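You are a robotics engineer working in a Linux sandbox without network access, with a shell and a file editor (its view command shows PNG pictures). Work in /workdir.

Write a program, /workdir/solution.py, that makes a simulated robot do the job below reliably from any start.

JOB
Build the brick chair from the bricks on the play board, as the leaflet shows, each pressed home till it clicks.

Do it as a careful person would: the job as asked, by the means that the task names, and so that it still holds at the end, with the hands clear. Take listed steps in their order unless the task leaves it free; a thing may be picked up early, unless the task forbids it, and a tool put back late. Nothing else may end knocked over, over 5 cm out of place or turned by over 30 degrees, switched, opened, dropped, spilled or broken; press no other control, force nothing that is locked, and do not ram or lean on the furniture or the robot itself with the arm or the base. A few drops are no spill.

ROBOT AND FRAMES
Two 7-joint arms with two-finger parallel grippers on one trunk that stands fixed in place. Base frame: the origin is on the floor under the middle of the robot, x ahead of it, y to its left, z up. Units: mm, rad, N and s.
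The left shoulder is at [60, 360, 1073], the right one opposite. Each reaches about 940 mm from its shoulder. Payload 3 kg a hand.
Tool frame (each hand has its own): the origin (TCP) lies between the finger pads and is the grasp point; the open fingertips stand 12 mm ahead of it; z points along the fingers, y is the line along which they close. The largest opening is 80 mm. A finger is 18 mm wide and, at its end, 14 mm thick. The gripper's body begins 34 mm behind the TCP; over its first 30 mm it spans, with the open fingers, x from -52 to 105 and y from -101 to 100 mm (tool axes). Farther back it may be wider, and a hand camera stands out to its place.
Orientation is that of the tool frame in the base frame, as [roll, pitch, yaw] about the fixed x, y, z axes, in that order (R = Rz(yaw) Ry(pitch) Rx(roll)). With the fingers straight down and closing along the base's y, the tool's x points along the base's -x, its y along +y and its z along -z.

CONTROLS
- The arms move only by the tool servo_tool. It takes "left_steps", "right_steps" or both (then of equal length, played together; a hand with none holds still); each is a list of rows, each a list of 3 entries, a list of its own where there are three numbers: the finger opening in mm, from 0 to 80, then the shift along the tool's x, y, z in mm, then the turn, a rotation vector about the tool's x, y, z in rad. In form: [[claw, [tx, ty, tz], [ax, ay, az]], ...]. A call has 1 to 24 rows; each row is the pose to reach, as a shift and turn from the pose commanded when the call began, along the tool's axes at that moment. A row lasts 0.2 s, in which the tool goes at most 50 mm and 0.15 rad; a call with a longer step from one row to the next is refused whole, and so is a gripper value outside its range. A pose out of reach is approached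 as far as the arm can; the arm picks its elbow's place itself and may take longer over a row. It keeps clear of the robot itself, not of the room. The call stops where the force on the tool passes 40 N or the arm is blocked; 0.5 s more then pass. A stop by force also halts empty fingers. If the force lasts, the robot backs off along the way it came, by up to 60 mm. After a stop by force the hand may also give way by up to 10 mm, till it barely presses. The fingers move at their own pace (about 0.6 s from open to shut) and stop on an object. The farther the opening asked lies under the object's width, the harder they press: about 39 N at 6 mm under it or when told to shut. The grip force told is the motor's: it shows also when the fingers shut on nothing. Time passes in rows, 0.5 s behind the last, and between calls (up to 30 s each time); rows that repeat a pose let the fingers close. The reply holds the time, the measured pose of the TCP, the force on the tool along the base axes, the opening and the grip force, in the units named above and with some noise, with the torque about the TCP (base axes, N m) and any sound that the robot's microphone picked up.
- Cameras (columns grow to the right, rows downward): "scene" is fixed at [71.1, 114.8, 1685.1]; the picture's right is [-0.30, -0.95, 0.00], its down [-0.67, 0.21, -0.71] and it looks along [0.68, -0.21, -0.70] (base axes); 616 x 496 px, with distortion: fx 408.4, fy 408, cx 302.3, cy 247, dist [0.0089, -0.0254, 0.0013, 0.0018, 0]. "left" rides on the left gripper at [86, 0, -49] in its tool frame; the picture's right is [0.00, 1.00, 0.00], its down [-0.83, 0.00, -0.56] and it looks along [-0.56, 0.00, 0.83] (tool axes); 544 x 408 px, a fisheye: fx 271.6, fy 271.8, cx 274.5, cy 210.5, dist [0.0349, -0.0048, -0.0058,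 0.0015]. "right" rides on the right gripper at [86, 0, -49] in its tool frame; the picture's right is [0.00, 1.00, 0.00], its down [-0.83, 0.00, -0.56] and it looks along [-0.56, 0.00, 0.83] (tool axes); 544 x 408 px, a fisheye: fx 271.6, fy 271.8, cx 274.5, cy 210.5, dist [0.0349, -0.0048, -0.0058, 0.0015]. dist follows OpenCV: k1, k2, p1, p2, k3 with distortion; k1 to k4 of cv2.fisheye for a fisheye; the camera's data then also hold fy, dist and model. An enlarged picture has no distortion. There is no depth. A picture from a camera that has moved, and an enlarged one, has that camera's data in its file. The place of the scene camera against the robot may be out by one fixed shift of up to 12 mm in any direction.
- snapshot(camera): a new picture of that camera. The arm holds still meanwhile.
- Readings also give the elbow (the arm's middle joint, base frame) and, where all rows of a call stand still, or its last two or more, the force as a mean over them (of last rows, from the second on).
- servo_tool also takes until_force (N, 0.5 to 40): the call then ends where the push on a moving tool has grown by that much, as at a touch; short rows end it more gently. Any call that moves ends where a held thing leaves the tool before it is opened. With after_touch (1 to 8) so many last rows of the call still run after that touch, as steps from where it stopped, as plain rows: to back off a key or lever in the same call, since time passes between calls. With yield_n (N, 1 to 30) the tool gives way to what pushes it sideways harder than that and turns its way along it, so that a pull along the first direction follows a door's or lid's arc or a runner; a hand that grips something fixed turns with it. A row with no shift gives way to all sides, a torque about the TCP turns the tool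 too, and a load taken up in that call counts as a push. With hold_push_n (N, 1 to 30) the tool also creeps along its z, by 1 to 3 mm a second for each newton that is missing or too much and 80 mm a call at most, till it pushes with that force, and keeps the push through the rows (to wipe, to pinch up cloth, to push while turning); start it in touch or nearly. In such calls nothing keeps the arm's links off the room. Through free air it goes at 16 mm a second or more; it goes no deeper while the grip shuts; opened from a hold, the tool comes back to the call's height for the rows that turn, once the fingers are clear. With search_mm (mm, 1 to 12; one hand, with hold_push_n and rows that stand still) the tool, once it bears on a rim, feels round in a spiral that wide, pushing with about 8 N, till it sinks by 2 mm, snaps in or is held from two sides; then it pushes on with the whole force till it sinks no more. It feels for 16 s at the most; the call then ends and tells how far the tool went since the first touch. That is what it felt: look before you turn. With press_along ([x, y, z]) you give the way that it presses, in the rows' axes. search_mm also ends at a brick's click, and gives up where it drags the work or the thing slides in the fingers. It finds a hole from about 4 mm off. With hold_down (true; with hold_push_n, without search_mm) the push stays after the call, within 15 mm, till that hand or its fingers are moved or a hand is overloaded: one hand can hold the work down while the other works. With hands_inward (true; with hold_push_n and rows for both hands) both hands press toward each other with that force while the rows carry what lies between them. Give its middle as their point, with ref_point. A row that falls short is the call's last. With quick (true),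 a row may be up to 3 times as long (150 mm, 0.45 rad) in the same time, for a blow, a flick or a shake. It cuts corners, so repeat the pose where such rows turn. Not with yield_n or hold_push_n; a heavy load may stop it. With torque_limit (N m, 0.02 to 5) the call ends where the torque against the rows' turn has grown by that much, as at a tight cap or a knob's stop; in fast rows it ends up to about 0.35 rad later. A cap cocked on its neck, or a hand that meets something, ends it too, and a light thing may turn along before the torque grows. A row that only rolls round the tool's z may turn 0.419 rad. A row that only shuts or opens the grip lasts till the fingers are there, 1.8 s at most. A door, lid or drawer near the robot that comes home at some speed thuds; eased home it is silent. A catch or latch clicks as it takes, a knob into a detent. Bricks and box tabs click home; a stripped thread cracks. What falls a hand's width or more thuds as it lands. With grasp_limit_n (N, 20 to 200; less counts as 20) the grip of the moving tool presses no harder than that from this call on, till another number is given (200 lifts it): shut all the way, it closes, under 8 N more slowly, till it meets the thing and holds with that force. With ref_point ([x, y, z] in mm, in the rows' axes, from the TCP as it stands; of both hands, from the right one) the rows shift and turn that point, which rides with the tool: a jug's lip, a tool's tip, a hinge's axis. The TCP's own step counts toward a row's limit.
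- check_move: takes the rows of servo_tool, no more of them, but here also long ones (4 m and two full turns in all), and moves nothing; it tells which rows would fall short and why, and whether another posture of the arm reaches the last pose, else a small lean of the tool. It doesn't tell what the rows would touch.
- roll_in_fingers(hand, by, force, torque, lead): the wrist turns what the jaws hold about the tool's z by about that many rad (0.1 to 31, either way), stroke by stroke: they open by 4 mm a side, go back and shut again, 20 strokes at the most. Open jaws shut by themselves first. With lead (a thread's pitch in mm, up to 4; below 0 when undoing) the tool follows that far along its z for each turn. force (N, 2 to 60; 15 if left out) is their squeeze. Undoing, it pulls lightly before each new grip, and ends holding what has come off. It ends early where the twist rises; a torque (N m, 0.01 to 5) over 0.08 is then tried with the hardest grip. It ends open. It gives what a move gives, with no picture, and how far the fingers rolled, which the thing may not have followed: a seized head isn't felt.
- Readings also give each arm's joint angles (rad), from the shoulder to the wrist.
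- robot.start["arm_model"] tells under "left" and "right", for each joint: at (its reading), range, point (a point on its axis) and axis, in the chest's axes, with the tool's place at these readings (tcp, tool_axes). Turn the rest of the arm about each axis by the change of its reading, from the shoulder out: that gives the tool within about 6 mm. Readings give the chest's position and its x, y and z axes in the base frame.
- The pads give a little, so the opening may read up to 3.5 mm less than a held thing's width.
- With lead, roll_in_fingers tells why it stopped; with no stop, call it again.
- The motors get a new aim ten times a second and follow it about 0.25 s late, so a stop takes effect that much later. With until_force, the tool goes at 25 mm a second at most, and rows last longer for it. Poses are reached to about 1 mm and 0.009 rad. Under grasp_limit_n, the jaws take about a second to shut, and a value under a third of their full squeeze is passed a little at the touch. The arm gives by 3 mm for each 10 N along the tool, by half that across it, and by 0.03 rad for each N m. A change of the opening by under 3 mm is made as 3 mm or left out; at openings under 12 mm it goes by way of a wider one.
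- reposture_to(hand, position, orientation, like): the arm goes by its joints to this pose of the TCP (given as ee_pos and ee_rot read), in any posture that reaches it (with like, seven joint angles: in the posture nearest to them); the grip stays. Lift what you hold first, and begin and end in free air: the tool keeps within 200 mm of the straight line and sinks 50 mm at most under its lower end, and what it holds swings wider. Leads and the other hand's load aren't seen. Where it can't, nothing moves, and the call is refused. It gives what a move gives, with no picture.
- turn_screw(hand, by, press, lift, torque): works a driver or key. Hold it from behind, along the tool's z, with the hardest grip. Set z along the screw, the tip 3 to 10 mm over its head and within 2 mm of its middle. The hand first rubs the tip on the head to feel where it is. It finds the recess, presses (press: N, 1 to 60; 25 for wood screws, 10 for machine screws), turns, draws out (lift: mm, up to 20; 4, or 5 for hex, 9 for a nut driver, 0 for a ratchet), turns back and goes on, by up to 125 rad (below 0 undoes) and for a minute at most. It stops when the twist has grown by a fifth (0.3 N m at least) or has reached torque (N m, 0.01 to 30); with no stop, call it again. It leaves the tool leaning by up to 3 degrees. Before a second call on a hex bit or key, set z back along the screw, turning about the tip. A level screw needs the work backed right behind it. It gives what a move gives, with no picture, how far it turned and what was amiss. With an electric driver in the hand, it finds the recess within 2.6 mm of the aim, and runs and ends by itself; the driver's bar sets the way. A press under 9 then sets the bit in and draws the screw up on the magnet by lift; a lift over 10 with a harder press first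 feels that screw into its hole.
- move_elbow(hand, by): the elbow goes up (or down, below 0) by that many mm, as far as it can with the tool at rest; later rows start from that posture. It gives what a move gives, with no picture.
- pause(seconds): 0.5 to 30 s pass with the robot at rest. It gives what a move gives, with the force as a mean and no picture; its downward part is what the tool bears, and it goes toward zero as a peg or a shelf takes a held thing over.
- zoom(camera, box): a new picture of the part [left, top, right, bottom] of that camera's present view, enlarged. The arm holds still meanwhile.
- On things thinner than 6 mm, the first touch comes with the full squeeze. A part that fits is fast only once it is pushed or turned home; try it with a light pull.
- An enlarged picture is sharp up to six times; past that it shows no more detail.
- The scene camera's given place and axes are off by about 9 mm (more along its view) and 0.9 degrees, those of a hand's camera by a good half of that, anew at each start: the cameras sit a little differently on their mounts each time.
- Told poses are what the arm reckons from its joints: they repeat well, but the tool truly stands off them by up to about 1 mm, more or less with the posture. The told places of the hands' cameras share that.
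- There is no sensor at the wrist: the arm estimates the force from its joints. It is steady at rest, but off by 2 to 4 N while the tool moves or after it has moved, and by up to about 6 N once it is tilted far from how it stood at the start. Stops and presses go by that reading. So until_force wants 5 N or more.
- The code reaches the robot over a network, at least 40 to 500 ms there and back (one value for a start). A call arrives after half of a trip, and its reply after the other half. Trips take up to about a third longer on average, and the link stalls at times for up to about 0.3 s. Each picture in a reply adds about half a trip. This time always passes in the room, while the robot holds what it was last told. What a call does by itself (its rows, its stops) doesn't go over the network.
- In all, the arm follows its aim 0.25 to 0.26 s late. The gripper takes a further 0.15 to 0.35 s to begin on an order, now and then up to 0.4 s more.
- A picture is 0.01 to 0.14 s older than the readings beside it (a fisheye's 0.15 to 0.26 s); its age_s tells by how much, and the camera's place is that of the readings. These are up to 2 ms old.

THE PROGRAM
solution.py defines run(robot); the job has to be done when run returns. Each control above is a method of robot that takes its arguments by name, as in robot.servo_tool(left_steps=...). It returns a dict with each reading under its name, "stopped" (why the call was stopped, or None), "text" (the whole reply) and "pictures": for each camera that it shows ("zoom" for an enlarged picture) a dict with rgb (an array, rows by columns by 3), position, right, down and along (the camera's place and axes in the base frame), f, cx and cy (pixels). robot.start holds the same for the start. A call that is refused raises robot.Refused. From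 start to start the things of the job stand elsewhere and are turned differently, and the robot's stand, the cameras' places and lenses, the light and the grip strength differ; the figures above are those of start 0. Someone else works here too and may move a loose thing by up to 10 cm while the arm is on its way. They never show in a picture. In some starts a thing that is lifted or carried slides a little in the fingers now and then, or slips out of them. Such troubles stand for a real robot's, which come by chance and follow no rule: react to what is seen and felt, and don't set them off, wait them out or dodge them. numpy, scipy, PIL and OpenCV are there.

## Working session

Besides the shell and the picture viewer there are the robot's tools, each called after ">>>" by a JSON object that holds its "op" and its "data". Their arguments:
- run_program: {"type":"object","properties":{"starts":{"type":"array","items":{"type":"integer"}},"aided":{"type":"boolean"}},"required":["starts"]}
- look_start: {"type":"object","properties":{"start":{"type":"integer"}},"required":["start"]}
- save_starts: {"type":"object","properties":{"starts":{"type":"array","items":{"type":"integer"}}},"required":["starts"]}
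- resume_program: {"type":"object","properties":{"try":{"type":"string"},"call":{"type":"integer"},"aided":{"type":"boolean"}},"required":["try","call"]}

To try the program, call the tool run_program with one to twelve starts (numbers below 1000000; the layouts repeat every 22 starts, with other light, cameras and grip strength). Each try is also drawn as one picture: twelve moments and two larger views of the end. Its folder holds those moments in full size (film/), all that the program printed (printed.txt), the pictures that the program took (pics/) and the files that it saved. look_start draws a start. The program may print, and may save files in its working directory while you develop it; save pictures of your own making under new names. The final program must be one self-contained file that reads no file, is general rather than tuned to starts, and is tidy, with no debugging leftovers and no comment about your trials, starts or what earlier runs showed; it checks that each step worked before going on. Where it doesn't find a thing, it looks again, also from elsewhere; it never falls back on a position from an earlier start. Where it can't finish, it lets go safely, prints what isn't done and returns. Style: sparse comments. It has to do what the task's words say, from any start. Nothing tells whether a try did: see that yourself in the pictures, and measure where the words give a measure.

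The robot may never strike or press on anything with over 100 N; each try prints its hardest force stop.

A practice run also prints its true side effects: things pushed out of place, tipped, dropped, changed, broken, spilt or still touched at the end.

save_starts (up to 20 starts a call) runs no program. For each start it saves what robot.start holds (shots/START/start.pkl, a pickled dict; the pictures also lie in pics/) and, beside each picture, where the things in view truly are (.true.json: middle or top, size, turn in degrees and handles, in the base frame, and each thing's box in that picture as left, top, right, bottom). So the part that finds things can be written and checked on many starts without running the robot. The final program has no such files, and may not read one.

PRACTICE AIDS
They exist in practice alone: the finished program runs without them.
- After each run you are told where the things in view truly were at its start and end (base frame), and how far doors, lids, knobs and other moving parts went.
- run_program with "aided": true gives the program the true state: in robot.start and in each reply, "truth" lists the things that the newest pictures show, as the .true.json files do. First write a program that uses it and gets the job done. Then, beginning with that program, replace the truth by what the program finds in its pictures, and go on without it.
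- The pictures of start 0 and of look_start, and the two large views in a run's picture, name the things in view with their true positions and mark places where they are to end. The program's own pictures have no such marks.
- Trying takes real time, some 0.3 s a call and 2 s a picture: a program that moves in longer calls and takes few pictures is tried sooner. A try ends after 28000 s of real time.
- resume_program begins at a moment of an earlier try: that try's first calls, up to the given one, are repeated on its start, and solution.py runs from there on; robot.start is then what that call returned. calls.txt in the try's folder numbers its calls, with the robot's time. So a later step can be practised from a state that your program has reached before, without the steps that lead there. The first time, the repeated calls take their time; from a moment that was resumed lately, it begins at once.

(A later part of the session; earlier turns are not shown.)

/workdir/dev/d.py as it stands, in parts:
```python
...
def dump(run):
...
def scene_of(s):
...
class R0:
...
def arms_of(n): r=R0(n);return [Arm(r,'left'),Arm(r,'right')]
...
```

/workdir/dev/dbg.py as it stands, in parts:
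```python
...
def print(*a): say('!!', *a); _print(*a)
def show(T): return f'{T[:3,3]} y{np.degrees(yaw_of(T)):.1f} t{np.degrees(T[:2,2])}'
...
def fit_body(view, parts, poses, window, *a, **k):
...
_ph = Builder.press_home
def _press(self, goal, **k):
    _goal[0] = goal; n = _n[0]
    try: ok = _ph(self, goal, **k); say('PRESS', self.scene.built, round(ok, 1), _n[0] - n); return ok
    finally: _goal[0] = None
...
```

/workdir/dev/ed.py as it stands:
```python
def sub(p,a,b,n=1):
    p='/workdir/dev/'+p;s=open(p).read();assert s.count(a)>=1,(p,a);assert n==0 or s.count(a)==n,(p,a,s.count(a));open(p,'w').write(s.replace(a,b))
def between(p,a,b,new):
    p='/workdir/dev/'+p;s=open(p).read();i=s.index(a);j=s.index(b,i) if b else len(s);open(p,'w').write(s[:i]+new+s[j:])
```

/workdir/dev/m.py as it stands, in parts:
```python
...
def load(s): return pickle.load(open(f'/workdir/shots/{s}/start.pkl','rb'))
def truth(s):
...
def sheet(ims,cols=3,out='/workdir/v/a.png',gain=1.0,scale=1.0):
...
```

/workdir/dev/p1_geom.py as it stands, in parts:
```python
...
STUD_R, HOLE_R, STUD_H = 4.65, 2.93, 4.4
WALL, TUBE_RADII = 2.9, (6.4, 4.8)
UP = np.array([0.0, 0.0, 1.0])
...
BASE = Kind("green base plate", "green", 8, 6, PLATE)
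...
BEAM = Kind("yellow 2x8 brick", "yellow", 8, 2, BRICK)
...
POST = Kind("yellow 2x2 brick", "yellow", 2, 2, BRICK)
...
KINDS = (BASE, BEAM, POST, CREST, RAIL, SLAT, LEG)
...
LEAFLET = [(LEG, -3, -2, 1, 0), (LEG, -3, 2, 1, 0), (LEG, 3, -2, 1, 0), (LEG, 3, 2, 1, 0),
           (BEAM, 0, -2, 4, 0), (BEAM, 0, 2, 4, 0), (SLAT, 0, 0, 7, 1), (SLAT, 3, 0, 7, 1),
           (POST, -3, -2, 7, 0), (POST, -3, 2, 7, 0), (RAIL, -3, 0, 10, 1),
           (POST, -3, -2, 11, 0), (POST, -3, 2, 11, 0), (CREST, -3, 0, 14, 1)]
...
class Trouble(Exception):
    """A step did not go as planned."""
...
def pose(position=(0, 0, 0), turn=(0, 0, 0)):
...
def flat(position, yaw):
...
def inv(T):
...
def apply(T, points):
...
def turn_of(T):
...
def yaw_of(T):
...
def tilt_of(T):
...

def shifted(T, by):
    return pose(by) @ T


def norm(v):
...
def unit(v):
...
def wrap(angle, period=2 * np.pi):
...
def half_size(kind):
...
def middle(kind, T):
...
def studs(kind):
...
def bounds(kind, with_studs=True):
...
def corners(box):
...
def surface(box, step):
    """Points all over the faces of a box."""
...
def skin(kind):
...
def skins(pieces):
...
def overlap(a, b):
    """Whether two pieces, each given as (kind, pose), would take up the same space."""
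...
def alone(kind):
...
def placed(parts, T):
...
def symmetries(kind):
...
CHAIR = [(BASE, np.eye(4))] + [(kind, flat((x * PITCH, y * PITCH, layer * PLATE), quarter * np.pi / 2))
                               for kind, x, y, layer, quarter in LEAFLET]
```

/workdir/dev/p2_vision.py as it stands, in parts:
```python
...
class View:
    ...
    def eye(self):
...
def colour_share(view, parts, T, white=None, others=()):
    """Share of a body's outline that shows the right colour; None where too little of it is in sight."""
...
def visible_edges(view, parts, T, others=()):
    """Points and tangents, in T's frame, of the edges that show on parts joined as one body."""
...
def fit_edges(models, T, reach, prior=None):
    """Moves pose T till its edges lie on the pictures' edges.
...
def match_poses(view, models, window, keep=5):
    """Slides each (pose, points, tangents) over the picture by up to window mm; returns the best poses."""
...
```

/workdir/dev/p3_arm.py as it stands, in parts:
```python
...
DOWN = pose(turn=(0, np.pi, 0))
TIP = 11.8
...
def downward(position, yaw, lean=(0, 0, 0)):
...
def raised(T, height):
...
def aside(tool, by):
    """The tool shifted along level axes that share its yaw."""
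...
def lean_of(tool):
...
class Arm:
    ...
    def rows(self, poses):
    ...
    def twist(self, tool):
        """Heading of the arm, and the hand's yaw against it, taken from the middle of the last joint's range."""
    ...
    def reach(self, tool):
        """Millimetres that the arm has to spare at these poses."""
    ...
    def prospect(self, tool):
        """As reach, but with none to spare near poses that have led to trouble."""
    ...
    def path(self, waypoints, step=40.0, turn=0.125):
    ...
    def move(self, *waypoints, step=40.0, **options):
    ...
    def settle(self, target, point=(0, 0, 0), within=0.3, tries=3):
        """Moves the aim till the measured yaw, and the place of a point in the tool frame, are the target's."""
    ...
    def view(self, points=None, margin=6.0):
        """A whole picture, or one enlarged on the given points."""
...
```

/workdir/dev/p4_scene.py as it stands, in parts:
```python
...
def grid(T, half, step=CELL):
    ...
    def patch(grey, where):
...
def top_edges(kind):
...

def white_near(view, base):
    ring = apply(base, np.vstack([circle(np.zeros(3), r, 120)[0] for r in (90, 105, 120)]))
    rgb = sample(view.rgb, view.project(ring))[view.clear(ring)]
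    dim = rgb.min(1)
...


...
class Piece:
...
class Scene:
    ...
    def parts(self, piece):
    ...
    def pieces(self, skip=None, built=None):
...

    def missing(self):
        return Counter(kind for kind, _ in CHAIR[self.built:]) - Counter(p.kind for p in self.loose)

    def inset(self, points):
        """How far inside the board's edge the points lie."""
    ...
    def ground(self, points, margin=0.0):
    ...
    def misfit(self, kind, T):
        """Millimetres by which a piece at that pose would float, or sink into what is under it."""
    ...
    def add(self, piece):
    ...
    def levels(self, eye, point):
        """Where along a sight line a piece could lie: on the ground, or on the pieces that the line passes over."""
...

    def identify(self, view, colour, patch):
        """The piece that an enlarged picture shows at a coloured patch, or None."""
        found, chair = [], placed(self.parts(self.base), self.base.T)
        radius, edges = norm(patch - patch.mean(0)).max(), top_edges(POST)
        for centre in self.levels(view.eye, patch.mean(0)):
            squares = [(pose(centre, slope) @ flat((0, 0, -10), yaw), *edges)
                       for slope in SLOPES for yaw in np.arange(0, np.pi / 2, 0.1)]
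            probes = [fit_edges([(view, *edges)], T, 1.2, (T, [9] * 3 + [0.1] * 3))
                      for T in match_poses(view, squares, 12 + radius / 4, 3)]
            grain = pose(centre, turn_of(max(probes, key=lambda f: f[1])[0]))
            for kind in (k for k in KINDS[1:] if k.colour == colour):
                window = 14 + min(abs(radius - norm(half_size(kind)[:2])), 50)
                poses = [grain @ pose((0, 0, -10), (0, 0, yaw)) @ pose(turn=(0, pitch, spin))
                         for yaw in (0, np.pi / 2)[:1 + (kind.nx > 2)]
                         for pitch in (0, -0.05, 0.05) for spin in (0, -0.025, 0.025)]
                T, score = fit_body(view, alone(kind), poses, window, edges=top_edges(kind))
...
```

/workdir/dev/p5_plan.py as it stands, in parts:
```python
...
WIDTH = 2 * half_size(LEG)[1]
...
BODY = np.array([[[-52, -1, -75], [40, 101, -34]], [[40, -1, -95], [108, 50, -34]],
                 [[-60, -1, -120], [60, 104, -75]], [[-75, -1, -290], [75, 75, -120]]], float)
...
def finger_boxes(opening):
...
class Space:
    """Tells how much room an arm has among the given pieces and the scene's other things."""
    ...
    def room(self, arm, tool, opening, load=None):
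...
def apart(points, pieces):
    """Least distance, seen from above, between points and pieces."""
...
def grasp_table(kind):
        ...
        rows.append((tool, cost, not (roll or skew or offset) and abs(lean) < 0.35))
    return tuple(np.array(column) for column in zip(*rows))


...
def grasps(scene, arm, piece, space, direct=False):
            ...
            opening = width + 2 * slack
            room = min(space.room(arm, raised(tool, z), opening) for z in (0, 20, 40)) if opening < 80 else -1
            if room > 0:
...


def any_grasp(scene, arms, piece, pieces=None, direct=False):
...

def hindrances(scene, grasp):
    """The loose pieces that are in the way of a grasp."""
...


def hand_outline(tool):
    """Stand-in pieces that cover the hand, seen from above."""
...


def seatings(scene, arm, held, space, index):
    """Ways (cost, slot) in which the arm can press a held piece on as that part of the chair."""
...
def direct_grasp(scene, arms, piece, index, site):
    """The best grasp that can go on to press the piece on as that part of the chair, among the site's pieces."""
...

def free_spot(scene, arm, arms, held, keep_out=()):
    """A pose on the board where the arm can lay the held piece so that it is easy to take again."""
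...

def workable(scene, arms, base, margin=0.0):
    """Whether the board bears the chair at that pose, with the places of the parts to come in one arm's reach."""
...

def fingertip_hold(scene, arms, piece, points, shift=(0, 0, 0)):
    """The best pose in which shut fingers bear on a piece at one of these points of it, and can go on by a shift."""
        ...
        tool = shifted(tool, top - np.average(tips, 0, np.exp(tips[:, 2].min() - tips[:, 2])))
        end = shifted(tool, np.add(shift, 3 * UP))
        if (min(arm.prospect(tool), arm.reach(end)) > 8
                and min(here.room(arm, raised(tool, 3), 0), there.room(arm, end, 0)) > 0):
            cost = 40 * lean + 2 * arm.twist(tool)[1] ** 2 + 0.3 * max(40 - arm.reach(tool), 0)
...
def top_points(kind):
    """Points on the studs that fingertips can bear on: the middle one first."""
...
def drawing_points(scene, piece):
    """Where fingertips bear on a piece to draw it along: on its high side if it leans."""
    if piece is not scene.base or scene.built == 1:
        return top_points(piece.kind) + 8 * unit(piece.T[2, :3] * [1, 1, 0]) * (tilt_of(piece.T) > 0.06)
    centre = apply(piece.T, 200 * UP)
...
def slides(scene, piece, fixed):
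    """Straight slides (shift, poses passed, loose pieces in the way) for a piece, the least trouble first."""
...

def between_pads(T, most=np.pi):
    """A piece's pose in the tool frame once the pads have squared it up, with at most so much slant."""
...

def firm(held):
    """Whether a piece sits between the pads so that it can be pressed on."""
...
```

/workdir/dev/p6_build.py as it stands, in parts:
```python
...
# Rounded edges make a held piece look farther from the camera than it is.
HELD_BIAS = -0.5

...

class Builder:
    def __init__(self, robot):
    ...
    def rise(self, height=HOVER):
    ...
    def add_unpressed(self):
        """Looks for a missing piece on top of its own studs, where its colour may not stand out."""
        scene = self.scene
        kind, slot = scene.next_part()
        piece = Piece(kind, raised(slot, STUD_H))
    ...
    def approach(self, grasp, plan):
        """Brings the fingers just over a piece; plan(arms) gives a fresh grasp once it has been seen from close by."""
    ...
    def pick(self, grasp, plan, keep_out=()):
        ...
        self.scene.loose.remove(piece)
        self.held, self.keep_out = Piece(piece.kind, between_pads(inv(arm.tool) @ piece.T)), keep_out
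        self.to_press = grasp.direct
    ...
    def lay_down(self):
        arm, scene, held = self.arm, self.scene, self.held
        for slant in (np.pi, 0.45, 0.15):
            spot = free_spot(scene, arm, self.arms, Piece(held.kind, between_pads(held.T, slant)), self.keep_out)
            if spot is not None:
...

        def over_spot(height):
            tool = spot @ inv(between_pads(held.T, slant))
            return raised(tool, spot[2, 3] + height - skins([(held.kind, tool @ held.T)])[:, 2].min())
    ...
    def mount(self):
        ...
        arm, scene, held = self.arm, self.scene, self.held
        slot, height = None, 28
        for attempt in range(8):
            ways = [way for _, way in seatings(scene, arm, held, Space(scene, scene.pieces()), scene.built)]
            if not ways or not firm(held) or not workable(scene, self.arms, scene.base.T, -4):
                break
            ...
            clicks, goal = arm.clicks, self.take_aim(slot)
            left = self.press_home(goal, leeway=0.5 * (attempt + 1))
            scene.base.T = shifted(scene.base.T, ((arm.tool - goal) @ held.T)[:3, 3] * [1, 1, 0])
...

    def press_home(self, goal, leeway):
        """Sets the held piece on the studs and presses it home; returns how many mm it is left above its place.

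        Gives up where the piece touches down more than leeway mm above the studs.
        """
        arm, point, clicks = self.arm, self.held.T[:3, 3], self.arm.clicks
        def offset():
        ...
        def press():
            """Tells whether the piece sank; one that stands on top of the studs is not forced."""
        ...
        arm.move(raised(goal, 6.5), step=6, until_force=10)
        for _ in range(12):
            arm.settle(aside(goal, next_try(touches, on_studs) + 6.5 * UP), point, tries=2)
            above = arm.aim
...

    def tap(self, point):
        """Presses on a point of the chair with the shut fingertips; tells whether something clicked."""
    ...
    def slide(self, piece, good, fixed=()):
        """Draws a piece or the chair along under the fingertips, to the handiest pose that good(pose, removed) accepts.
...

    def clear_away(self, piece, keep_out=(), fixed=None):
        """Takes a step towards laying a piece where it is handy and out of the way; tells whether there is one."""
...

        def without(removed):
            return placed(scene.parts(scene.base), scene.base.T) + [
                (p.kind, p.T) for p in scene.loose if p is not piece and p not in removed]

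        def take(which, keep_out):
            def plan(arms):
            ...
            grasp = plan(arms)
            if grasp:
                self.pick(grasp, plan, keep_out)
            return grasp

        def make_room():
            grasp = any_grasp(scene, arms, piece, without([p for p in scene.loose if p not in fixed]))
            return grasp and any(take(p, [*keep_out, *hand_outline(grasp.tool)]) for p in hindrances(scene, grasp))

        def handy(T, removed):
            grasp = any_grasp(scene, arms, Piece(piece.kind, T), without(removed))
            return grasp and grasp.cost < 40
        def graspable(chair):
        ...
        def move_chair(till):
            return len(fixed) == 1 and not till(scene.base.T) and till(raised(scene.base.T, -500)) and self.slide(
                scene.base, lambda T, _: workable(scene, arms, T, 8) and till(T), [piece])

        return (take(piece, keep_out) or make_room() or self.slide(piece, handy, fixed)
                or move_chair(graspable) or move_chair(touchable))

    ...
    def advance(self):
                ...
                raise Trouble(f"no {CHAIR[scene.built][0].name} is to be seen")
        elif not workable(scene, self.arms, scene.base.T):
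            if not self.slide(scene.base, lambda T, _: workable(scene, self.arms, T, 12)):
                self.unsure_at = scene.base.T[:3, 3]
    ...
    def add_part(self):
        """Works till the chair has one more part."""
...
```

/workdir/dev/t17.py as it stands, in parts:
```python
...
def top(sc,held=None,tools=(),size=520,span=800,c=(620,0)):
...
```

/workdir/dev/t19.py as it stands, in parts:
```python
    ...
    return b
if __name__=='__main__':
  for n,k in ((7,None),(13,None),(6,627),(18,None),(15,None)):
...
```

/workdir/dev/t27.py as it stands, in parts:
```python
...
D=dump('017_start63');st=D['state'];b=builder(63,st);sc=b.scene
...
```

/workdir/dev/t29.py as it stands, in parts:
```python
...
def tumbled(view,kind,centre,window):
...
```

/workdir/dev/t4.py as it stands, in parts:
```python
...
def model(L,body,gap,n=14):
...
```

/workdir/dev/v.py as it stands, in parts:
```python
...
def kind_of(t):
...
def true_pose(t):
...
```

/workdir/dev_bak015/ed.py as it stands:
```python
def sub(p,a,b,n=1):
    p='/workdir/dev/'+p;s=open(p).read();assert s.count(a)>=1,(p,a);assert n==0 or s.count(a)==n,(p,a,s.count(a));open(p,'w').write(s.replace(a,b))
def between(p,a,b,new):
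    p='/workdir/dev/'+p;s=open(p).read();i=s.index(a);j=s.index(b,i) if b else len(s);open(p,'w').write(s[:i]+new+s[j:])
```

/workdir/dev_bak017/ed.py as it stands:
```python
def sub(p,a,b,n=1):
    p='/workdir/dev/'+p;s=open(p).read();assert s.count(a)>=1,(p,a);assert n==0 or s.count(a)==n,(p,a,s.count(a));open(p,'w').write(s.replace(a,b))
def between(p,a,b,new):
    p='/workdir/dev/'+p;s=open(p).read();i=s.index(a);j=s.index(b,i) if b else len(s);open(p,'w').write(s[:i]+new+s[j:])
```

```bash
cd /workdir/dev; export OMP_NUM_THREADS=1; python3 - <<'E'
from ed import *
sub('p1_geom.py','WALL, TUBE_RADII = 2.9, (6.4, 4.8)','WALL, TUBE_RADII = 3.0, (6.5, 4.65)')
sub('p1_geom.py','''def shifted(T, by):''','''def tumbled(T):
    return tilt_of(T) > 0.9


def shifted(T, by):''')
# ---- pressing
between('p6_build.py','HELD_BIAS = -0.5','class Builder','''HELD_BIAS = -0.2


def next_try(touches, on_studs, misses):
    """The likeliest offset at which a piece slips over its studs, from where and how high it has touched down so far."""
    spots = grid(np.eye(4), (2, 2), 0.1).reshape(-1, 3)
    chance = np.exp(-norm(spots * [1, 1.3, 0]) ** 2)
    for touch, weight in [(t, 4 if t[2] < on_studs - 0.45 else -0.9) for t in touches] + [(t, -0.4) for t in misses]:
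        chance *= 1 + weight * np.exp(-4 * norm((spots - touch)[:, :2]) ** 2)
    return spots[chance.argmax()]


''')
sub('p6_build.py','''        slot, height = None, 28
        for attempt in range(8):''','''        slot, height, misses = None, 28, []
        for attempt in range(10):''')
sub('p6_build.py','self.press_home(goal, leeway=0.5 * (attempt + 1))','self.press_home(goal, misses, leeway=0.5 * (attempt + 1))')
sub('p6_build.py','def press_home(self, goal, leeway):','def press_home(self, goal, misses, leeway):')
sub('p6_build.py','''        Gives up where the piece touches down more than leeway mm above the studs.
''','''        Gives up after a few touches, as each may shift the chair, and adds them to the misses;
        or at once where the piece touches down more than leeway mm above the studs.
''')
between('p6_build.py','''        for _ in range(12):
            arm.settle(aside(goal, next_try''','''    def tap(''','''        for _ in range(4):
            arm.settle(aside(goal, next_try(touches, on_studs, misses) + 6.5 * UP), point, tries=2)
            above = arm.aim
            arm.move(raised(above, 2 - offset()[2]))
            touch = offset()
            if touch[2] > STUD_H + leeway:
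                break
            touches.append(touch)
            if touch[2] >= on_studs - 0.45:
                on_studs = max(on_studs, touch[2])
            elif press():
                break
            else:
                goal, on_studs = aside(goal, (offset() - touch) * [1, 1, 0]), touch[2]
            arm.move(above)
        misses += touches
        return offset()[2]

''')
sub('dbg.py','def _press(self, goal, **k):','def _press(self, goal, *a, **k):')
sub('dbg.py','_ph(self, goal, **k)','_ph(self, goal, *a, **k)')
# ---- tumbled bricks: seeing
between('p4_scene.py','''    def identify(self''',None,'''    def identify(self, view, colour, patch):
        """The piece that an enlarged picture shows at a coloured patch, or None."""
        found, chair = [], placed(self.parts(self.base), self.base.T)
        kinds, radius = [k for k in KINDS[1:] if k.colour == colour], norm(patch - patch.mean(0)).max()
        for fits, least in ((upright_fits, 0.5), (tumbled_fits, 0.62)):
            for centre in self.levels(view.eye, patch.mean(0)):
                for kind, T, score in fits(view, kinds, centre, radius):
                    score -= 0.015 * max(self.misfit(kind, T) - 3, 0)
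                    fresh = not any(overlap((kind, T), part) for part in chair)
                    if score > least and fresh and (colour_share(view, alone(kind), T) or 0) > 0.45:
                        found.append((score - least + 0.15 * (kind.nx > 2), Piece(kind, T)))
            if any(merit > 0.15 for merit, _ in found):
                break
        return max(found, key=lambda f: f[0])[1] if found else None
''')
sub('p4_scene.py','''def white_near(view, base):''','''def upright_fits(view, kinds, centre, radius):
    """The best (kind, pose, score) of each kind of piece, studs up, on a patch of that centre and radius."""
    edges = top_edges(POST)
    squares = [(pose(centre, slope) @ flat((0, 0, -10), yaw), *edges)
               for slope in SLOPES for yaw in np.arange(0, np.pi / 2, 0.1)]
    probes = [fit_edges([(view, *edges)], T, 1.2, (T, [9] * 3 + [0.1] * 3))
              for T in match_poses(view, squares, 12 + radius / 4, 3)]
    grain = pose(centre, turn_of(max(probes, key=lambda f: f[1])[0]))
    for kind in kinds:
        window = 14 + min(abs(radius - norm(half_size(kind)[:2])), 50)
        poses = [grain @ pose((0, 0, -10), (0, 0, yaw)) @ pose(turn=(0, pitch, spin))
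                 for yaw in (0, np.pi / 2)[:1 + (kind.nx > 2)]
                 for pitch in (0, -0.05, 0.05) for spin in (0, -0.025, 0.025)]
        yield kind, *fit_body(view, alone(kind), poses, window, edges=top_edges(kind))


def tumbled_fits(view, kinds, centre, radius):
    """As upright_fits, for a square brick that lies on its side, on its studs' rims or on its back."""
    for kind in (k for k in kinds if k.nx == 2):
        poses = [flat(centre + 4 * UP, yaw) @ pose(turn=(0, tilt, 0)) @ pose((0, 0, -kind.height / 2))
                 for tilt in np.radians([90, 128, 180]) for yaw in np.arange(0, 2 * np.pi, 0.1)]
        models = [(T, *visible_edges(view, alone(kind), T)) for T in poses]
        models = [model for model in models if len(model[1]) > 40]
        for T in match_poses(view, models, 12 + radius / 4) if models else ():
            yield kind, *fit_body(view, alone(kind), [T], 3)


def white_near(view, base):''')
# ---- tumbled bricks: handling
sub('p5_plan.py','''    return tuple(np.array(column) for column in zip(*rows))
''','''    # A square brick that has tumbled is taken by its middle, leaning as far towards its studs as can be.
    for turn, lean in itertools.product(symmetries(kind) * (kind.nx == 2), np.arange(0.85, 2 * np.pi - 0.85, 0.08)):
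        tool = turn @ pose((0, 0, kind.height / 2), (0, lean, 0)) @ DOWN @ pose((0, 0, -TIP))
        rows.append((tool, 90 * abs(wrap(lean)) - 30, False))
    return tuple(np.array(column) for column in zip(*rows))
''')
between('p5_plan.py','def between_pads(','def firm(','''def between_pads(held, most=np.pi):
    """A held piece once the pads have squared it up, with at most so much slant."""
    slant = np.clip(np.arctan2(-held.T[0, 2], -held.T[2, 2]), -most, most)
    T = pose(middle(held.kind, held.T) * [1, 0, 1], (0, slant, 0)) @ DOWN
    return Piece(held.kind, T @ pose((0, 0, -held.kind.height / 2)))


''')
sub('p6_build.py','Piece(piece.kind, between_pads(inv(arm.tool) @ piece.T)), keep_out','between_pads(Piece(piece.kind, inv(arm.tool) @ piece.T)), keep_out')
sub('p6_build.py','''        for slant in (np.pi, 0.45, 0.15):
            spot = free_spot(scene, arm, self.arms, Piece(held.kind, between_pads(held.T, slant)), self.keep_out)''','''        for slant in (0.85, 0.7, 0.55, 0.42, 0.3, 0.15):
            spot = free_spot(scene, arm, self.arms, between_pads(held, slant), self.keep_out)''')
sub('p6_build.py','tool = spot @ inv(between_pads(held.T, slant))','tool = spot @ inv(between_pads(held, slant).T)')
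sub('p5_plan.py','''    if piece is not scene.base or scene.built == 1:
        return''','''    if tumbled(piece.T):
        points = apply(piece.T, skin(piece.kind))
        return [apply(inv(piece.T), points[points[:, 2] > points[:, 2].max() - 1.5].mean(0))]
    if piece is not scene.base or scene.built == 1:
        return''')
E
grep -n "between_pads" p*.py
```

```text
p5_plan.py:281:def between_pads(held, most=np.pi):
p6_build.py:271:        self.held, self.keep_out = between_pads(Piece(piece.kind, inv(arm.tool) @ piece.T)), keep_out
p6_build.py:285:            spot = free_spot(scene, arm, self.arms, between_pads(held, slant), self.keep_out)
p6_build.py:293:            tool = spot @ inv(between_pads(held, slant).T)
```

```bash
cd /workdir/dev; export OMP_NUM_THREADS=1; python3 --version; python3 - <<'E'
from ed import *
sub('p4_scene.py','''    def missing(self):''','''    def without(self, pieces):
        other = copy(self)
        other.loose = [p for p in self.loose if p not in pieces]
        return other

    def missing(self):''')
between('p5_plan.py','def workable(','def fingertip_hold','''def latitude(scene, arms, base):
    """Millimetres to spare for the chair at that pose: on the board, and in one arm's reach for the parts to come."""
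    slots = np.array([raised(base @ slot, 15) for _, slot in CHAIR[scene.built:]])
    spare = max(np.max([arm.reach(slots @ turn @ DOWN) for turn in symmetries(BEAM)], axis=0).min() for arm in arms)
    return min(scene.inset(apply(base, corners(bounds(BASE)))).min() + 7, spare - 14)


''')
sub('p5_plan.py','''        end = shifted(tool, np.add(shift, 3 * UP))
        if (min(arm.prospect(tool), arm.reach(end)) > 8
                and min(here.room(arm, raised(tool, 3), 0), there.room(arm, end, 0)) > 0):''','''        start, *way = drawn(tool, shift)
        if (min(arm.prospect(tool), arm.reach(way[-1])) > 8 and here.room(arm, start, 0) > 0
                and all(there.room(arm, T, 0) > 0 for T in way)):''')
sub('p5_plan.py','''def fingertip_hold(scene, arms, piece, points, shift=(0, 0, 0)):''','''def drawn(tool, shift):
    return [shifted(tool, t * shift + 3 * UP) for t in np.linspace(0, 1, 2 + int(norm(shift) / 50))]


def fingertip_hold(scene, arms, piece, points, shift=0 * UP):''')
between('p5_plan.py','def hindrances(','def hand_outline','''def hindrances(scene, grasp, tools):
    """The loose pieces that are in the hand's way at these poses."""
    return [p for p in scene.loose if p is not grasp.piece and min(
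        Space(scene, [(p.kind, p.T)]).room(grasp.arm, tool, grasp.opening) for tool in tools) <= 0]


def descent(tool):
    return [raised(tool, z) for z in (40, 20, 0)]


''')
sub('p5_plan.py','min(space.room(arm, raised(tool, z), opening) for z in (0, 20, 40))','min(space.room(arm, T, opening) for T in descent(tool))')
sub('p5_plan.py','''def between_pads(held, most=np.pi):
    """A held piece once the pads have squared it up, with at most so much slant."""
    slant = np.clip(np.arctan2(-held.T[0, 2], -held.T[2, 2]), -most, most)
''','''def between_pads(held, most=np.pi):
    """A held piece once the pads have squared it up, with at most so much slant."""
    slant = np.clip(np.arctan2(-held.T[0, 2], -held.T[2, 2]), -most, most)
''')
sub('p6_build.py','for slant in (0.85, 0.7, 0.55, 0.42, 0.3, 0.15):','for slant in np.unique(np.minimum(tilt_of(DOWN @ held.T), (0.85, 0.7, 0.55, 0.42, 0.3, 0.15)))[::-1]:')
sub('p6_build.py','not workable(scene, self.arms, scene.base.T, -4)','latitude(scene, self.arms, scene.base.T) < -4')
between('p6_build.py','''        scene = self.scene
        points = drawing_points(scene, piece)''','''    def clear_away''','''        scene, stuck = self.scene, set()
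        points = drawing_points(scene, piece)
        bare = scene.without([p for p in scene.loose if p not in (piece, *fixed)])
        for shift, swept, blockers in slides(scene, piece, fixed) if fingertip_hold(bare, self.arms, piece, points) else ():
            def plan(arms, among=scene):
                return fingertip_hold(among, arms, piece, points, shift)

            if stuck & set(blockers) or not good(swept[-1][1], blockers):
                continue
            hold = plan(self.arms, scene.without(blockers)) or plan(self.arms, bare)
            if not hold:
                continue
            way = drawn(hold.tool, shift)
            blockers += hindrances(scene, hold, way)
            if not blockers:
                self.draw_along(self.approach(hold, plan), shift)
                return True
            hand = hand_outline(way[0]) + hand_outline(way[-1]) if norm(lean_of(hold.tool)) > 0.1 else []
            if not stuck & set(blockers) and self.clear_away(blockers[0], swept + hand, [*fixed, piece]):
                return True
            stuck.add(blockers[0])
        return False

    def draw_along(self, hold, shift):
        arm, piece = hold.arm, hold.piece
        arm.move(raised(arm.aim, -22), step=8)
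        arm.move(raised(arm.aim, -16), step=2, until_force=6)
        down = (-UP @ arm.aim[:3, :3]).tolist()
        arm.move(shifted(arm.aim, shift), step=10, hold_push_n=8, press_along=down)
        piece.T = shifted(piece.T, (arm.tool - hold.tool)[:3, 3] * [1, 1, 0])
        self.rise(15)
        arm.opening = 60
        self.rise()
        self.locate(piece)

''')
sub('p6_build.py','''        def without(removed):
            return placed(scene.parts(scene.base), scene.base.T) + [
                (p.kind, p.T) for p in scene.loose if p is not piece and p not in removed]

''','')
sub('p6_build.py','''            grasp = any_grasp(scene, arms, piece, without([p for p in scene.loose if p not in fixed]))
            return grasp and any(take(p, [*keep_out, *hand_outline(grasp.tool)]) for p in hindrances(scene, grasp))''','''            grasp = any_grasp(scene.without([p for p in scene.loose if p not in fixed]), arms, piece)
            return grasp and any(take(p, [*keep_out, *hand_outline(grasp.tool)])
                                 for p in hindrances(scene, grasp, descent(grasp.tool)))''')
sub('p6_build.py','any_grasp(scene, arms, Piece(piece.kind, T), without(removed))','any_grasp(scene.without([piece, *removed]), arms, Piece(piece.kind, T))')
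sub('p6_build.py','workable(scene, arms, T, 8) and till(T)','latitude(scene, arms, T) > 8 and till(T)')
sub('p6_build.py','''        elif not workable(scene, self.arms, scene.base.T):
            if not self.slide(scene.base, lambda T, _: workable(scene, self.arms, T, 12)):''','''        elif (spare := latitude(scene, self.arms, scene.base.T)) < 0:
            if not any(self.slide(scene.base, lambda T, _: latitude(scene, self.arms, T) > least)
                       for least in (12, min(spare + 25, 3))):''')
E
grep -n workable p*.py; python3 t27.py 2>&1 | head -3
cat > sim.py <<'E'
from d import *
import os
def states():
    f='/tmp/states.pkl'
    if os.path.exists(f): return pickle.load(open(f,'rb'))
    S={}
    for r in sorted(glob.glob('/workdir/runs/01[5-9]_start*')+glob.glob('/workdir/runs/02*_start*')):
        try: D=dump(r.split('/')[-1])
        except Exception: continue
        st=[v['state'] for v in D['views'] if v['state'] and v['state']['built']==1 and len(v['state']['loose'])==14]
        if st: S[int(r.split('start')[1])]=st[0]
    pickle.dump(S,open(f,'wb'));return S
class SimArm(Arm):
    def call(s,c,**k): return {}
    def play(s,poses,**k):
        s.aim=s.tool=poses[-1];s.gap=max(s.opening,WIDTH-.6) if s.opening==0 else s.opening
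    def can_do(s,p): return True
    def reposture(s,g): s.aim=s.tool=g
class Sim(Builder):
    def __init__(s,n,scene):
        r=R0(n);s.arms=[SimArm(r,'left'),SimArm(r,'right')];s.arm=s.arms[0];s.scene=scene
        s.held,s.to_press,s.keep_out,s.unsure_at=None,False,(),None;s.log=[]
        for a in s.arms: a.aim=a.tool=a.parking
    def search(s): s.unsure_at=None;s.log.append('S')
    def locate(s,p): return True
    def measure_held(s): return True
    def take_aim(s,slot): return s.scene.base.T@slot@inv(s.held.T)
    def press_home(s,goal,*a,**k): s.arm.aim=s.arm.tool=goal;s.arm.clicks+=1;s.log.append(str(s.scene.built));return 0
    def astray(s,*a): return 0,0
    def lift_off(s): return True
    def lay_down(s):
        h=s.held;Builder.lay_down(s);s.log.append('L'+h.kind.name[0]+str(h.kind.nx))
        if s.after_lay: s.after_lay(s,h)
    after_lay=None
    def draw_along(s,hold,shift):
        p=hold.piece;s.log.append('D'+p.kind.name[0]+str(p.kind.nx));p.T=shifted(p.T,shift)
        if not tumbled(p.T):
            c=p.T[:3,3];lvl=flat(np.r_[c[:2],s.scene.ground(c)],yaw_of(p.T))
            if tilt_of(p.T)>.06: p.T=lvl
        s.arm.aim=s.arm.tool=raised(shifted(hold.tool,shift),65)
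def scatter(sc,rng,keep_base=False):
    ps=[sc.base]+sorted(sc.loose,key=lambda p:-p.kind.nx);done=[]
    for p in ps:
        for _ in range(3000):
            T=flat(apply(sc.board,(*(rng.uniform(-1,1,2)*sc.half),0)),rng.uniform(0,6.3))
            if sc.inset(apply(T,corners(bounds(p.kind)))).min()>4 and (not done or apart(skins(done),[(p.kind,T)])>10 and apart(skins([(p.kind,T)]),done)>10): break
        p.T=T;done.append((p.kind,T))
def disturb(sc,rng,p=None):
    p=p or rng.choice([sc.base]*3+sc.loose)
    for _ in range(200):
        a=rng.uniform(0,6.3);T=shifted(p.T,rng.uniform(40,100)*np.array([np.cos(a),np.sin(a),0]))@flat((0,0,0),rng.uniform(-.5,.5))
        c=apply(T,corners(bounds(p.kind)));ins=sc.inset(c);loc=apply(inv(sc.board),c)
        if ins.max()<0: T[2,3]=sc.board[2,3]-9
        elif sc.inset(T[:3,3])<8: continue
        side=np.sign((inv(sc.board)@[0,0,0,1])[1])
        if (side*loc[:,1]).max()>sc.half[1]+30 or len(sc.clutter) and apart(sc.clutter[sc.clutter[:,2]<T[2,3]+40],[(p.kind,T)])<3: continue
        o=sc.pieces(p)
        if apart(skins(o),[(p.kind,T)])>1 and apart(skins([(p.kind,T)]),o)>1: p.T=T;return
def make(seed,mode):
    S=states();rng=np.random.default_rng(seed);n=sorted(S)[seed%len(S)];sc,_=scene_of(S[n])
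    if mode!='same':
        M=pose((*rng.uniform(-15,15,2),0));sc.board=M@sc.board;sc.clutter=apply(M,sc.clutter)
        for p in [sc.base]+sc.loose: p.T=M@p.T
        if mode=='new': scatter(sc,rng)
        for _ in range(2): disturb(sc,rng)
    return n,Sim(n,sc),rng
def go(seed,mode,prep=None):
    n,b,rng=make(seed,mode);t=time.time();res='ok'
    import v as vv;vv.print=lambda *a:b.log.append('['+str(a[-1])+']')
    if prep: prep(b,rng)
    try:
        for _ in LEAFLET: b.add_part()
    except Trouble as e: res='FAIL '+str(e)
    print(mode,seed,'st',n,res,f'{time.time()-t:.0f}s',' '.join(b.log)[:260 if res=='ok' else 420],flush=True);return b
if __name__=='__main__':
    for seed in range(int(sys.argv[2]),int(sys.argv[3])): go(seed,sys.argv[1])
E
python3 -c "
from sim import *
print(sorted(states()), len({n%22 for n in states()}))
go(sorted(states()).index(63),'same')"
```

```text
Python 3.13.15
[928.36 -52.19 788.57] y164.6 t[ 0.14 -0.05] [757.41 -65.2  786.64] y135.0 t[0. 0.] [251.02 171.12]
[('left', array([  59.9,  359.9, 1072.8])), ('right', array([  59.9, -360.1, 1072.8]))]
yellow 2x8 brick [ 867.63 -322.5   786.51] y28.2 t[ 8.07 -8.02]
[1, 3, 5, 6, 7, 8, 12, 13, 14, 15, 16, 17, 18, 19, 20, 44, 46, 48, 53, 54, 55, 56, 57, 58, 59, 60, 62, 63, 65, 66, 67, 68, 78] 22
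same 27 st 63 FAIL there is no free spot for the yellow 2x8 brick 323s [there is no free spot for the yellow 2x8 brick] S Ly8 Ly2 [there is no free spot for the yellow 2x8 brick] S Ly8 [there is no free spot for the yellow 2x8 brick] S Ly8 [there is no free spot for the yellow 2x8 brick] S Ly8 [there is no free spot for the yellow 2x8 brick] S Ly8 [there is no free spot for the yellow 2x8 brick] S Ly8 [there is no free spot for the yellow 2x8 brick] S Ly8 [there is no free spot for the 
```

```bash
cd /workdir/dev; export OMP_NUM_THREADS=1; python3 - <<'E'
from ed import *
between('p5_plan.py','def hand_outline(','def seatings','''def low_hand(scene, tools, opening):
    """Points on the hand, at these poses, that are low enough to meet a brick on the board."""
    points = np.vstack([surface(box, 12) * [1, side, 1] for box in (*finger_boxes(opening), *BODY) for side in (1, -1)])
    points = np.vstack([apply(tool, points) for tool in tools])
    return points[points[:, 2] < scene.board[2, 3] + 32]


''')
between('p5_plan.py','def free_spot(','def latitude','''def free_spot(scene, arm, arms, held, keep_out):
    """A pose on the board, off the points to keep out of, where the arm can lay the held piece to be taken again."""
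    index = max(k for k, part in enumerate(CHAIR) if part[0] is held.kind)
    space, site = Space(scene, scene.pieces()), placed(CHAIR[:index], scene.base.T)
    centres = grid(scene.board, scene.half - 25, 15).reshape(-1, 3)
    spots = np.array([flat(c, yaw) for c in centres for yaw in np.arange(12) * np.pi / 6])
    feet = spots[:, None, :3, 3] + studs(held.kind) @ spots[:, :3, :2].transpose(0, 2, 1)
    gaps = cKDTree(np.vstack([space.points, scene.clutter, *keep_out])[:, :2]).query(feet[..., :2])[0].min(1) - 10
    tools = spots @ inv(held.T)
    spare = arm.prospect(tools)
    upright = np.max([a.reach(spots @ turn @ raised(DOWN, 15)) for a in arms for turn in symmetries(BEAM)], axis=0)
    order = np.argsort(norm(tools[:, :3, 3] - arm.tool[:3, 3]) + 3 * np.maximum(40 - np.minimum(spare, upright), 0)
                       + 25 * np.abs(arm.twist(tools)[1] - arm.twist(arm.tool)[1]))
    order = order[(spare[order] > 8) & (scene.inset(feet[order]).min(1) > 15)]
    wishes = [(lambda p: direct_grasp(scene, arms, p, index, site), 15, (23, 12)),
              (lambda p: any_grasp(scene, arms, p, direct=True), 15, (23, 12)), (lambda p: True, -np.inf, (5,))]
    for handy, reach, distances in wishes[latitude(scene, arms, scene.base.T) < 0:]:
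        for distance in distances:
            for k in order[(gaps[order] > distance) & (upright[order] > reach)][:250]:
                if space.room(arm, tools[k], WIDTH + 10) > 0 and handy(Piece(held.kind, spots[k])):
                    return spots[k]


def way_to_lay(scene, arm, arms, held, keep_out):
    """A free spot for the held piece, and the slant that the hand can take out of it there; None if there is none."""
    for slant in np.unique(np.minimum(tilt_of(DOWN @ held.T), (0.85, 0.7, 0.55, 0.42, 0.3, 0.15)))[::-1]:
        spot = free_spot(scene, arm, arms, between_pads(held, slant), keep_out)
        if spot is not None:
            return spot, slant


''')
sub('p5_plan.py','wishes[latitude(scene, arms, scene.base.T) < 0:]','wishes[int(latitude(scene, arms, scene.base.T) < 0):]')
between('p6_build.py','''        for slant in np.unique''','''        def over_spot''','''        way = way_to_lay(scene, arm, self.arms, held, self.keep_out)
        if not way:
            self.keep_out, self.unsure_at = (), scene.base.T[:3, 3]
            raise Trouble("there is no free spot for the " + held.kind.name)
        spot, slant = way

''')
sub('p6_build.py','''            hand = hand_outline(way[0]) + hand_outline(way[-1]) if norm(lean_of(hold.tool)) > 0.1 else []
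            if not stuck & set(blockers) and self.clear_away(blockers[0], swept + hand, [*fixed, piece]):''','''            keep_out = [skins(swept), low_hand(scene, way, 0)]
            if not stuck & set(blockers) and self.clear_away(blockers[0], keep_out, [*fixed, piece]):''')
sub('p6_build.py','''            if grasp:
                self.pick(grasp, plan, keep_out)
            return grasp
''','''            if not grasp or keep_out and not way_to_lay(scene.without([which]), grasp.arm, arms, Piece(
                    which.kind, inv(grasp.tool) @ which.T), keep_out):
                return False
            self.pick(grasp, plan, keep_out)
            return True
''')
sub('p6_build.py','take(p, [*keep_out, *hand_outline(grasp.tool)])','take(p, [*keep_out, low_hand(scene, [grasp.tool], grasp.opening)])')
E
python3 -c "
from sim import *
go(sorted(states()).index(63),'same')"; (timeout 500 python3 sim.py moved 0 33 > /tmp/s1.txt &  timeout 500 python3 sim.py new 0 33 > /tmp/s2.txt; wait); cut -c1-200 /tmp/s1.txt /tmp/s2.txt
```

```text
same 27 st 63 FAIL the brown 2x2 brick would not go on 232s Dy8 Dy8 Dy8 Dy8 Dy8 Ly2 Dy8 Dy8 Dy8 Dy8 Dy8 Dy8 Dy8 Dy8 Dy8 Dy8 Dy8 Dy8 Dy8 Dy8 Dy8 Dy8 Dy8 Dy8 Dy8 Dy8 Dy8 Dy8 Dy8 Dy8 Dy8 Dy8 Dy8 Dy8 Dy8 Dy8 Dy8 Dy8 Dy8 Dy8 Dy8 Dy8 Dy8 Dy8 Dy8 Dy8 Dy8 Dy8 Dy8 Dy8 Dy8 Dy8 Dy8 Dy8 Dy8 Dy8 Dy8 Dy8 Dy8
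Still running in the background as job /tmp/bash_jobs.1000/fba6cf126950 (pid 6452).
```

```bash
kill -- -$(cat /tmp/bash_jobs.1000/fba6cf126950/pid); cut -c1-200 /tmp/s1.txt /tmp/s2.txt; cd /workdir/dev; export OMP_NUM_THREADS=1; python3 - <<'E'
from ed import *
sub('p6_build.py','''        return (take(piece, keep_out) or make_room() or self.slide(piece, handy, fixed)
                or move_chair(graspable) or move_chair(touchable))''','''        if graspable(scene.base.T):
            return take(piece, keep_out)
        return make_room() or self.slide(piece, handy, fixed) or move_chair(graspable) or move_chair(touchable)''')
E
timeout 200 python3 -c "
from sim import *
go(sorted(states()).index(63),'same')"
```

```text
moved 0 st 1 ok 58s Dg8 1 2 3 4 Lo6 Do6 Lo6 5 6 7 8 9 10 11 12 13 14
moved 1 st 3 ok 42s Dg8 1 2 3 4 Ly2 Dr6 Ly8 5 6 7 8 9 10 11 12 13 14
moved 2 st 5 ok 17s 1 2 3 Lb2 4 Ly8 5 6 7 Lo6 8 9 10 11 12 13 14
moved 3 st 6 ok 18s 1 2 3 4 Ly8 Ly2 5 6 7 8 9 10 11 12 13 14
moved 4 st 7 FAIL the red 2x6 plate cannot be moved 30s 1 2 3 Lb2 4 Lo6 Ly8 5 6 7 [the red 2x6 plate cannot be moved] S [the red 2x6 plate cannot be moved] S [the red 2x6 plate cannot be moved] S [the
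moved 5 st 8 ok 11s 1 2 3 4 5 6 7 8 Ly2 9 10 11 12 13 14
moved 6 st 12 FAIL the brown 2x2 brick cannot be moved 38s Ly8 Dg8 1 2 3 [the brown 2x2 brick cannot be moved] S [the brown 2x2 brick cannot be moved] S [the brown 2x2 brick cannot be moved] S [the br
moved 7 st 13 ok 19s Dg8 1 2 3 4 Lr6 5 6 7 8 Ly2 Ly2 9 10 11 12 13 14
moved 8 st 14 ok 17s 1 2 3 4 Ly8 Ly2 5 6 7 8 9 10 11 12 13 14
moved 9 st 15 ok 26s Dg8 1 2 3 4 Ly8 Ly8 Ly2 Dr6 5 Lo6 Ly8 6 7 8 9 10 11 12 13 14
new 0 st 1 ok 17s 1 2 3 4 5 Lr6 6 7 Lo6 8 9 10 11 12 13 14
new 1 st 3 ok 13s 1 2 Ly2 3 4 5 6 7 8 9 10 11 12 13 14
new 2 st 5 FAIL the brown 2x2 brick cannot be moved 12s 1 2 3 [the brown 2x2 brick cannot be moved] S [the brown 2x2 brick cannot be moved] S [the brown 2x2 brick cannot be moved] S [the brown 2x2 bri
new 3 st 6 ok 13s 1 2 3 4 5 6 7 Lo6 8 9 10 11 12 13 14
new 4 st 7 FAIL the yellow 2x2 brick cannot be moved 60s Ly8 Dg8 1 2 3 4 Lo6 Do6 Lo6 5 6 7 8 9 10 11 12 [the yellow 2x2 brick cannot be moved] S [the yellow 2x2 brick cannot be moved] S [the yellow 2x
new 5 st 8 ok 51s Lb2 Lb2 Dg8 1 2 3 4 Dy8 Ly8 Ly8 Ly2 5 6 7 8 9 Ly2 Lo6 10 11 12 13 14
new 6 st 12 FAIL the brown 2x2 brick cannot be moved 48s Ly2 Lr6 Ly2 Dg8 1 2 Ly2 [the brown 2x2 brick cannot be moved] S [the brown 2x2 brick cannot be moved] S [the brown 2x2 brick cannot be moved] S
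new 7 st 13 ok 18s 1 2 3 4 Ly8 Lr6 Ly2 5 6 7 8 9 10 11 Ly2 12 13 14
new 8 st 14 ok 42s Dg8 1 2 3 Lb2 4 Lr6 Dr6 Lr6 5 Ly2 Ly8 6 7 8 9 Lo6 10 11 12 13 14
new 9 st 15 FAIL the brown 2x2 brick cannot be moved 8s 1 2 3 [the brown 2x2 brick cannot be moved] S [the brown 2x2 brick cannot be moved] S [the brown 2x2 brick cannot be moved] S [the brown 2x2 bri
new 10 st 16 ok 44s Lr6 Dg8 1 2 3 4 Ly2 Do6 Lo6 5 Ly2 Ly8 6 Lo6 7 8 9 10 11 12 13 14
new 11 st 17 ok 19s 1 2 3 4 5 6 Lo6 7 Ly2 8 9 10 11 12 13 14
same 27 st 63 ok 29s Dg8 Ly8 Ly2 Dg8 1 2 3 4 Lo6 5 6 7 8 9 10 11 12 Ly2 13 14
```

```bash
cd /workdir/dev; export OMP_NUM_THREADS=1; python3 - <<'E'
from ed import *
sub('sim.py',"flush=True);return b","flush=True)\n    if res!='ok': s=b.scene;pickle.dump((n,dict(base=s.base.T,board=s.board,half=s.half,built=s.built,loose=[(KINDS.index(p.kind),p.T) for p in s.loose],held=None,clutter=s.clutter)),open(f'/tmp/fail_{mode}_{seed}.pkl','wb'))\n    return b")
sub('sim.py',"    def search(s): s.unsure_at=None;s.log.append('S')","    def search(s):\n        s.unsure_at=None;s.log.append('S')\n        if s.log[-5::2]==['S']*3: raise Dead(s.log[-2])")
sub('sim.py',"class Sim(Builder):","class Dead(Exception): pass\nclass Sim(Builder):")
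sub('sim.py',"except Trouble as e: res","except (Trouble,Dead) as e: res")
sub('sim.py',"for seed in range(int(sys.argv[2]),int(sys.argv[3])): go","for seed in eval(sys.argv[2]): go")
E
cat > sf.py <<'E'
from t17 import *
ims=[]
for f in sys.argv[1:]:
    n,st=pickle.load(open(f,'rb'));sc,_=scene_of(st);im=top(sc,span=900,c=(680,0));cv2.putText(im,f[10:-4]+' '+CHAIR[sc.built][0].name,(5,510),0,.5,(255,255,255));ims.append(im)
    A=arms_of(n)
    for p in sc.loose:
        if p.kind is CHAIR[sc.built][0]: print(f,show(p.T),[round(float(a.reach(downward(middle(p.kind,p.T)+5*UP,0,l*unit(np.cross(p.T[:3,3]-a.shoulder,UP)))))) for a in A for l in (0,.4,.75)])
sheet(ims,3,scale=0.8)
E
(timeout 500 python3 sim.py moved 4,6 > /tmp/s1.txt &  timeout 500 python3 sim.py new 2,4,6,9 > /tmp/s2.txt; wait); python3 sf.py /tmp/fail_*.pkl
```

```text
/tmp/fail_moved_4.pkl [881.71   2.06 787.91] y85.0 t[ 0.09 -0.55] [-92, -25, 4, -94, -27, 2]
/tmp/fail_moved_6.pkl [889.23  77.89 787.79] y61.8 t[-0.23 -0.1 ] [-71, -4, 25, -133, -65, -35]
/tmp/fail_new_2.pkl [ 959.83 -235.88  778.78] y161.0 t[0. 0.] [-275, -207, -175, -104, -38, -8]
/tmp/fail_new_4.pkl [907.52   0.38 787.29] y138.4 t[0. 0.] [-116, -49, -18, -116, -49, -19]
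/tmp/fail_new_6.pkl [886.36  68.39 788.99] y59.1 t[0. 0.] [-72, -5, 25, -126, -58, -28]
/tmp/fail_new_6.pkl [932.6   24.5  788.99] y39.1 t[0. 0.] [-130, -62, -32, -149, -81, -50]
/tmp/fail_new_9.pkl [949.07  91.01 786.77] y-70.6 t[0. 0.] [-124, -57, -26, -192, -124, -93]
```

View /workdir/v/a.png

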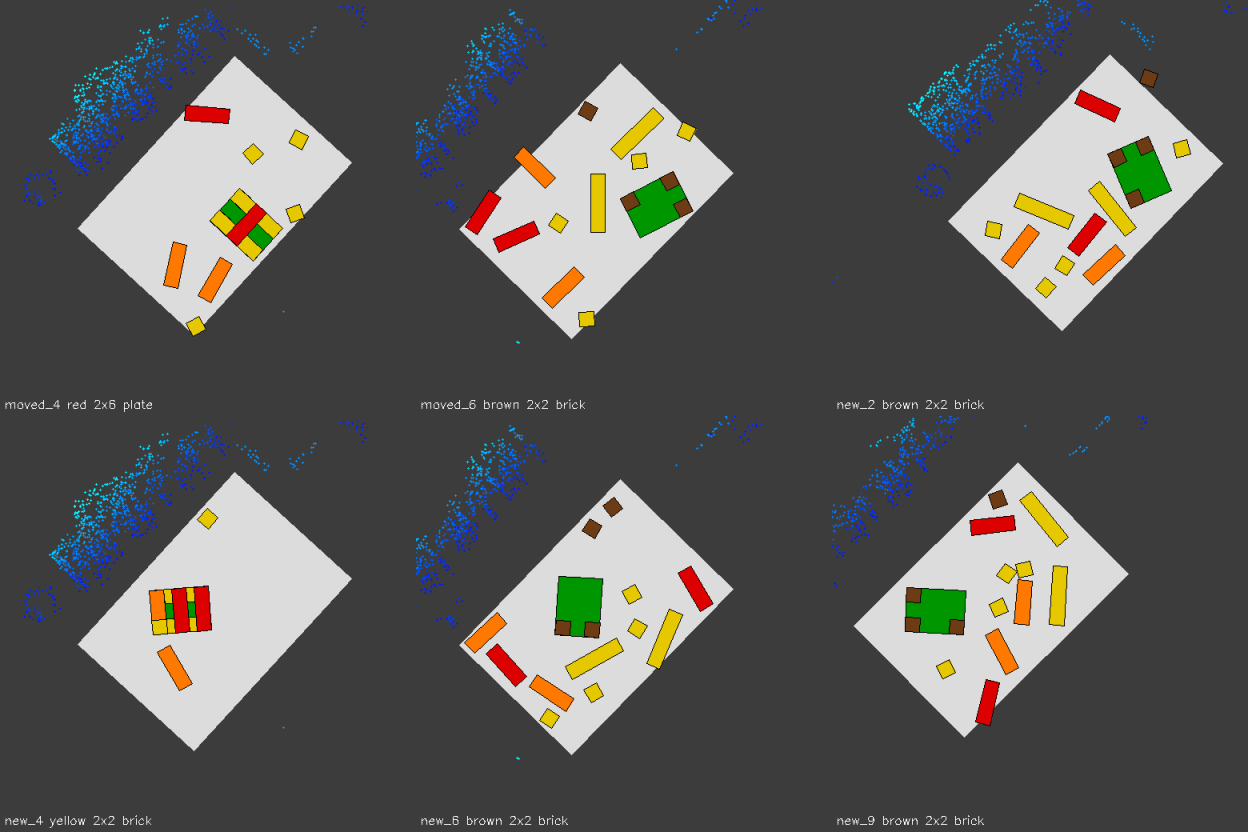

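```bash
cd /workdir/dev; export OMP_NUM_THREADS=1; cat m.py | head -20; cat > t31.py <<'E'
from d import *
for n in range(40):
    A=[Arm(type('R',(),dict(start=load(n)))(),s) for s in ('left','right')];tr=truth(n)
    out=[]
    for t in tr:
        if 'brick' in t['name'] and 'leaflet' not in t['name'] and 'box' not in t['name'] or 'plate' in t['name']:
            try: k=kind_of(t)
            except: continue
            T=true_pose(t)
            r=max(a.reach(downward(apply(T,p)+10*UP,0,.6*unit(np.cross(T[:3,3]-a.shoulder,UP)))) for a in A for p in top_points(k))
            out.append((round(float(r)),k.name.replace(' ','')[:9],t['centre'][:2]))
    b=[t for t in tr if 'board' in t['name']][0]
    print(n,b['centre'][:2],b['yaw'],sorted(out)[:2])
E
python3 t31.py
```

```text
import pickle,json,numpy as np,cv2
from PIL import Image
def load(s): return pickle.load(open(f'/workdir/shots/{s}/start.pkl','rb'))
def truth(s):
    out={}
    for c in ('scene','left','right'):
        for t in json.load(open(f'/workdir/shots/{s}/pics/000_{c}.true.json'))['things']:
            out[(t['name'],tuple(t.get('centre',t.get('top',[0]))))]=t
    return list(out.values())
def sheet(ims,cols=3,out='/workdir/v/a.png',gain=1.0,scale=1.0):
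    ims=[cv2.resize(i,None,fx=scale,fy=scale,interpolation=cv2.INTER_AREA) if scale!=1 else i for i in ims]
    H=max(i.shape[0] for i in ims);W=max(i.shape[1] for i in ims)
    rows=-(-len(ims)//cols);S=np.zeros((rows*H,cols*W,3),np.uint8)
    for k,i in enumerate(ims):
        S[k//cols*H:k//cols*H+i.shape[0],k%cols*W:k%cols*W+i.shape[1]]=np.clip(i[...,:3]*gain,0,255) if i.ndim==3 else i[...,None]
    Image.fromarray(S).save(out)Traceback (most recent call last):
  File "/workdir/dev/t31.py", line 12, in <module>
    b=[t for t in tr if 'board' in t['name']][0]
      ~~~~~~~~~~~~~~~~~~~~~~~~~~~~~~~~~~~~~~~^^^
IndexError: list index out of range
```

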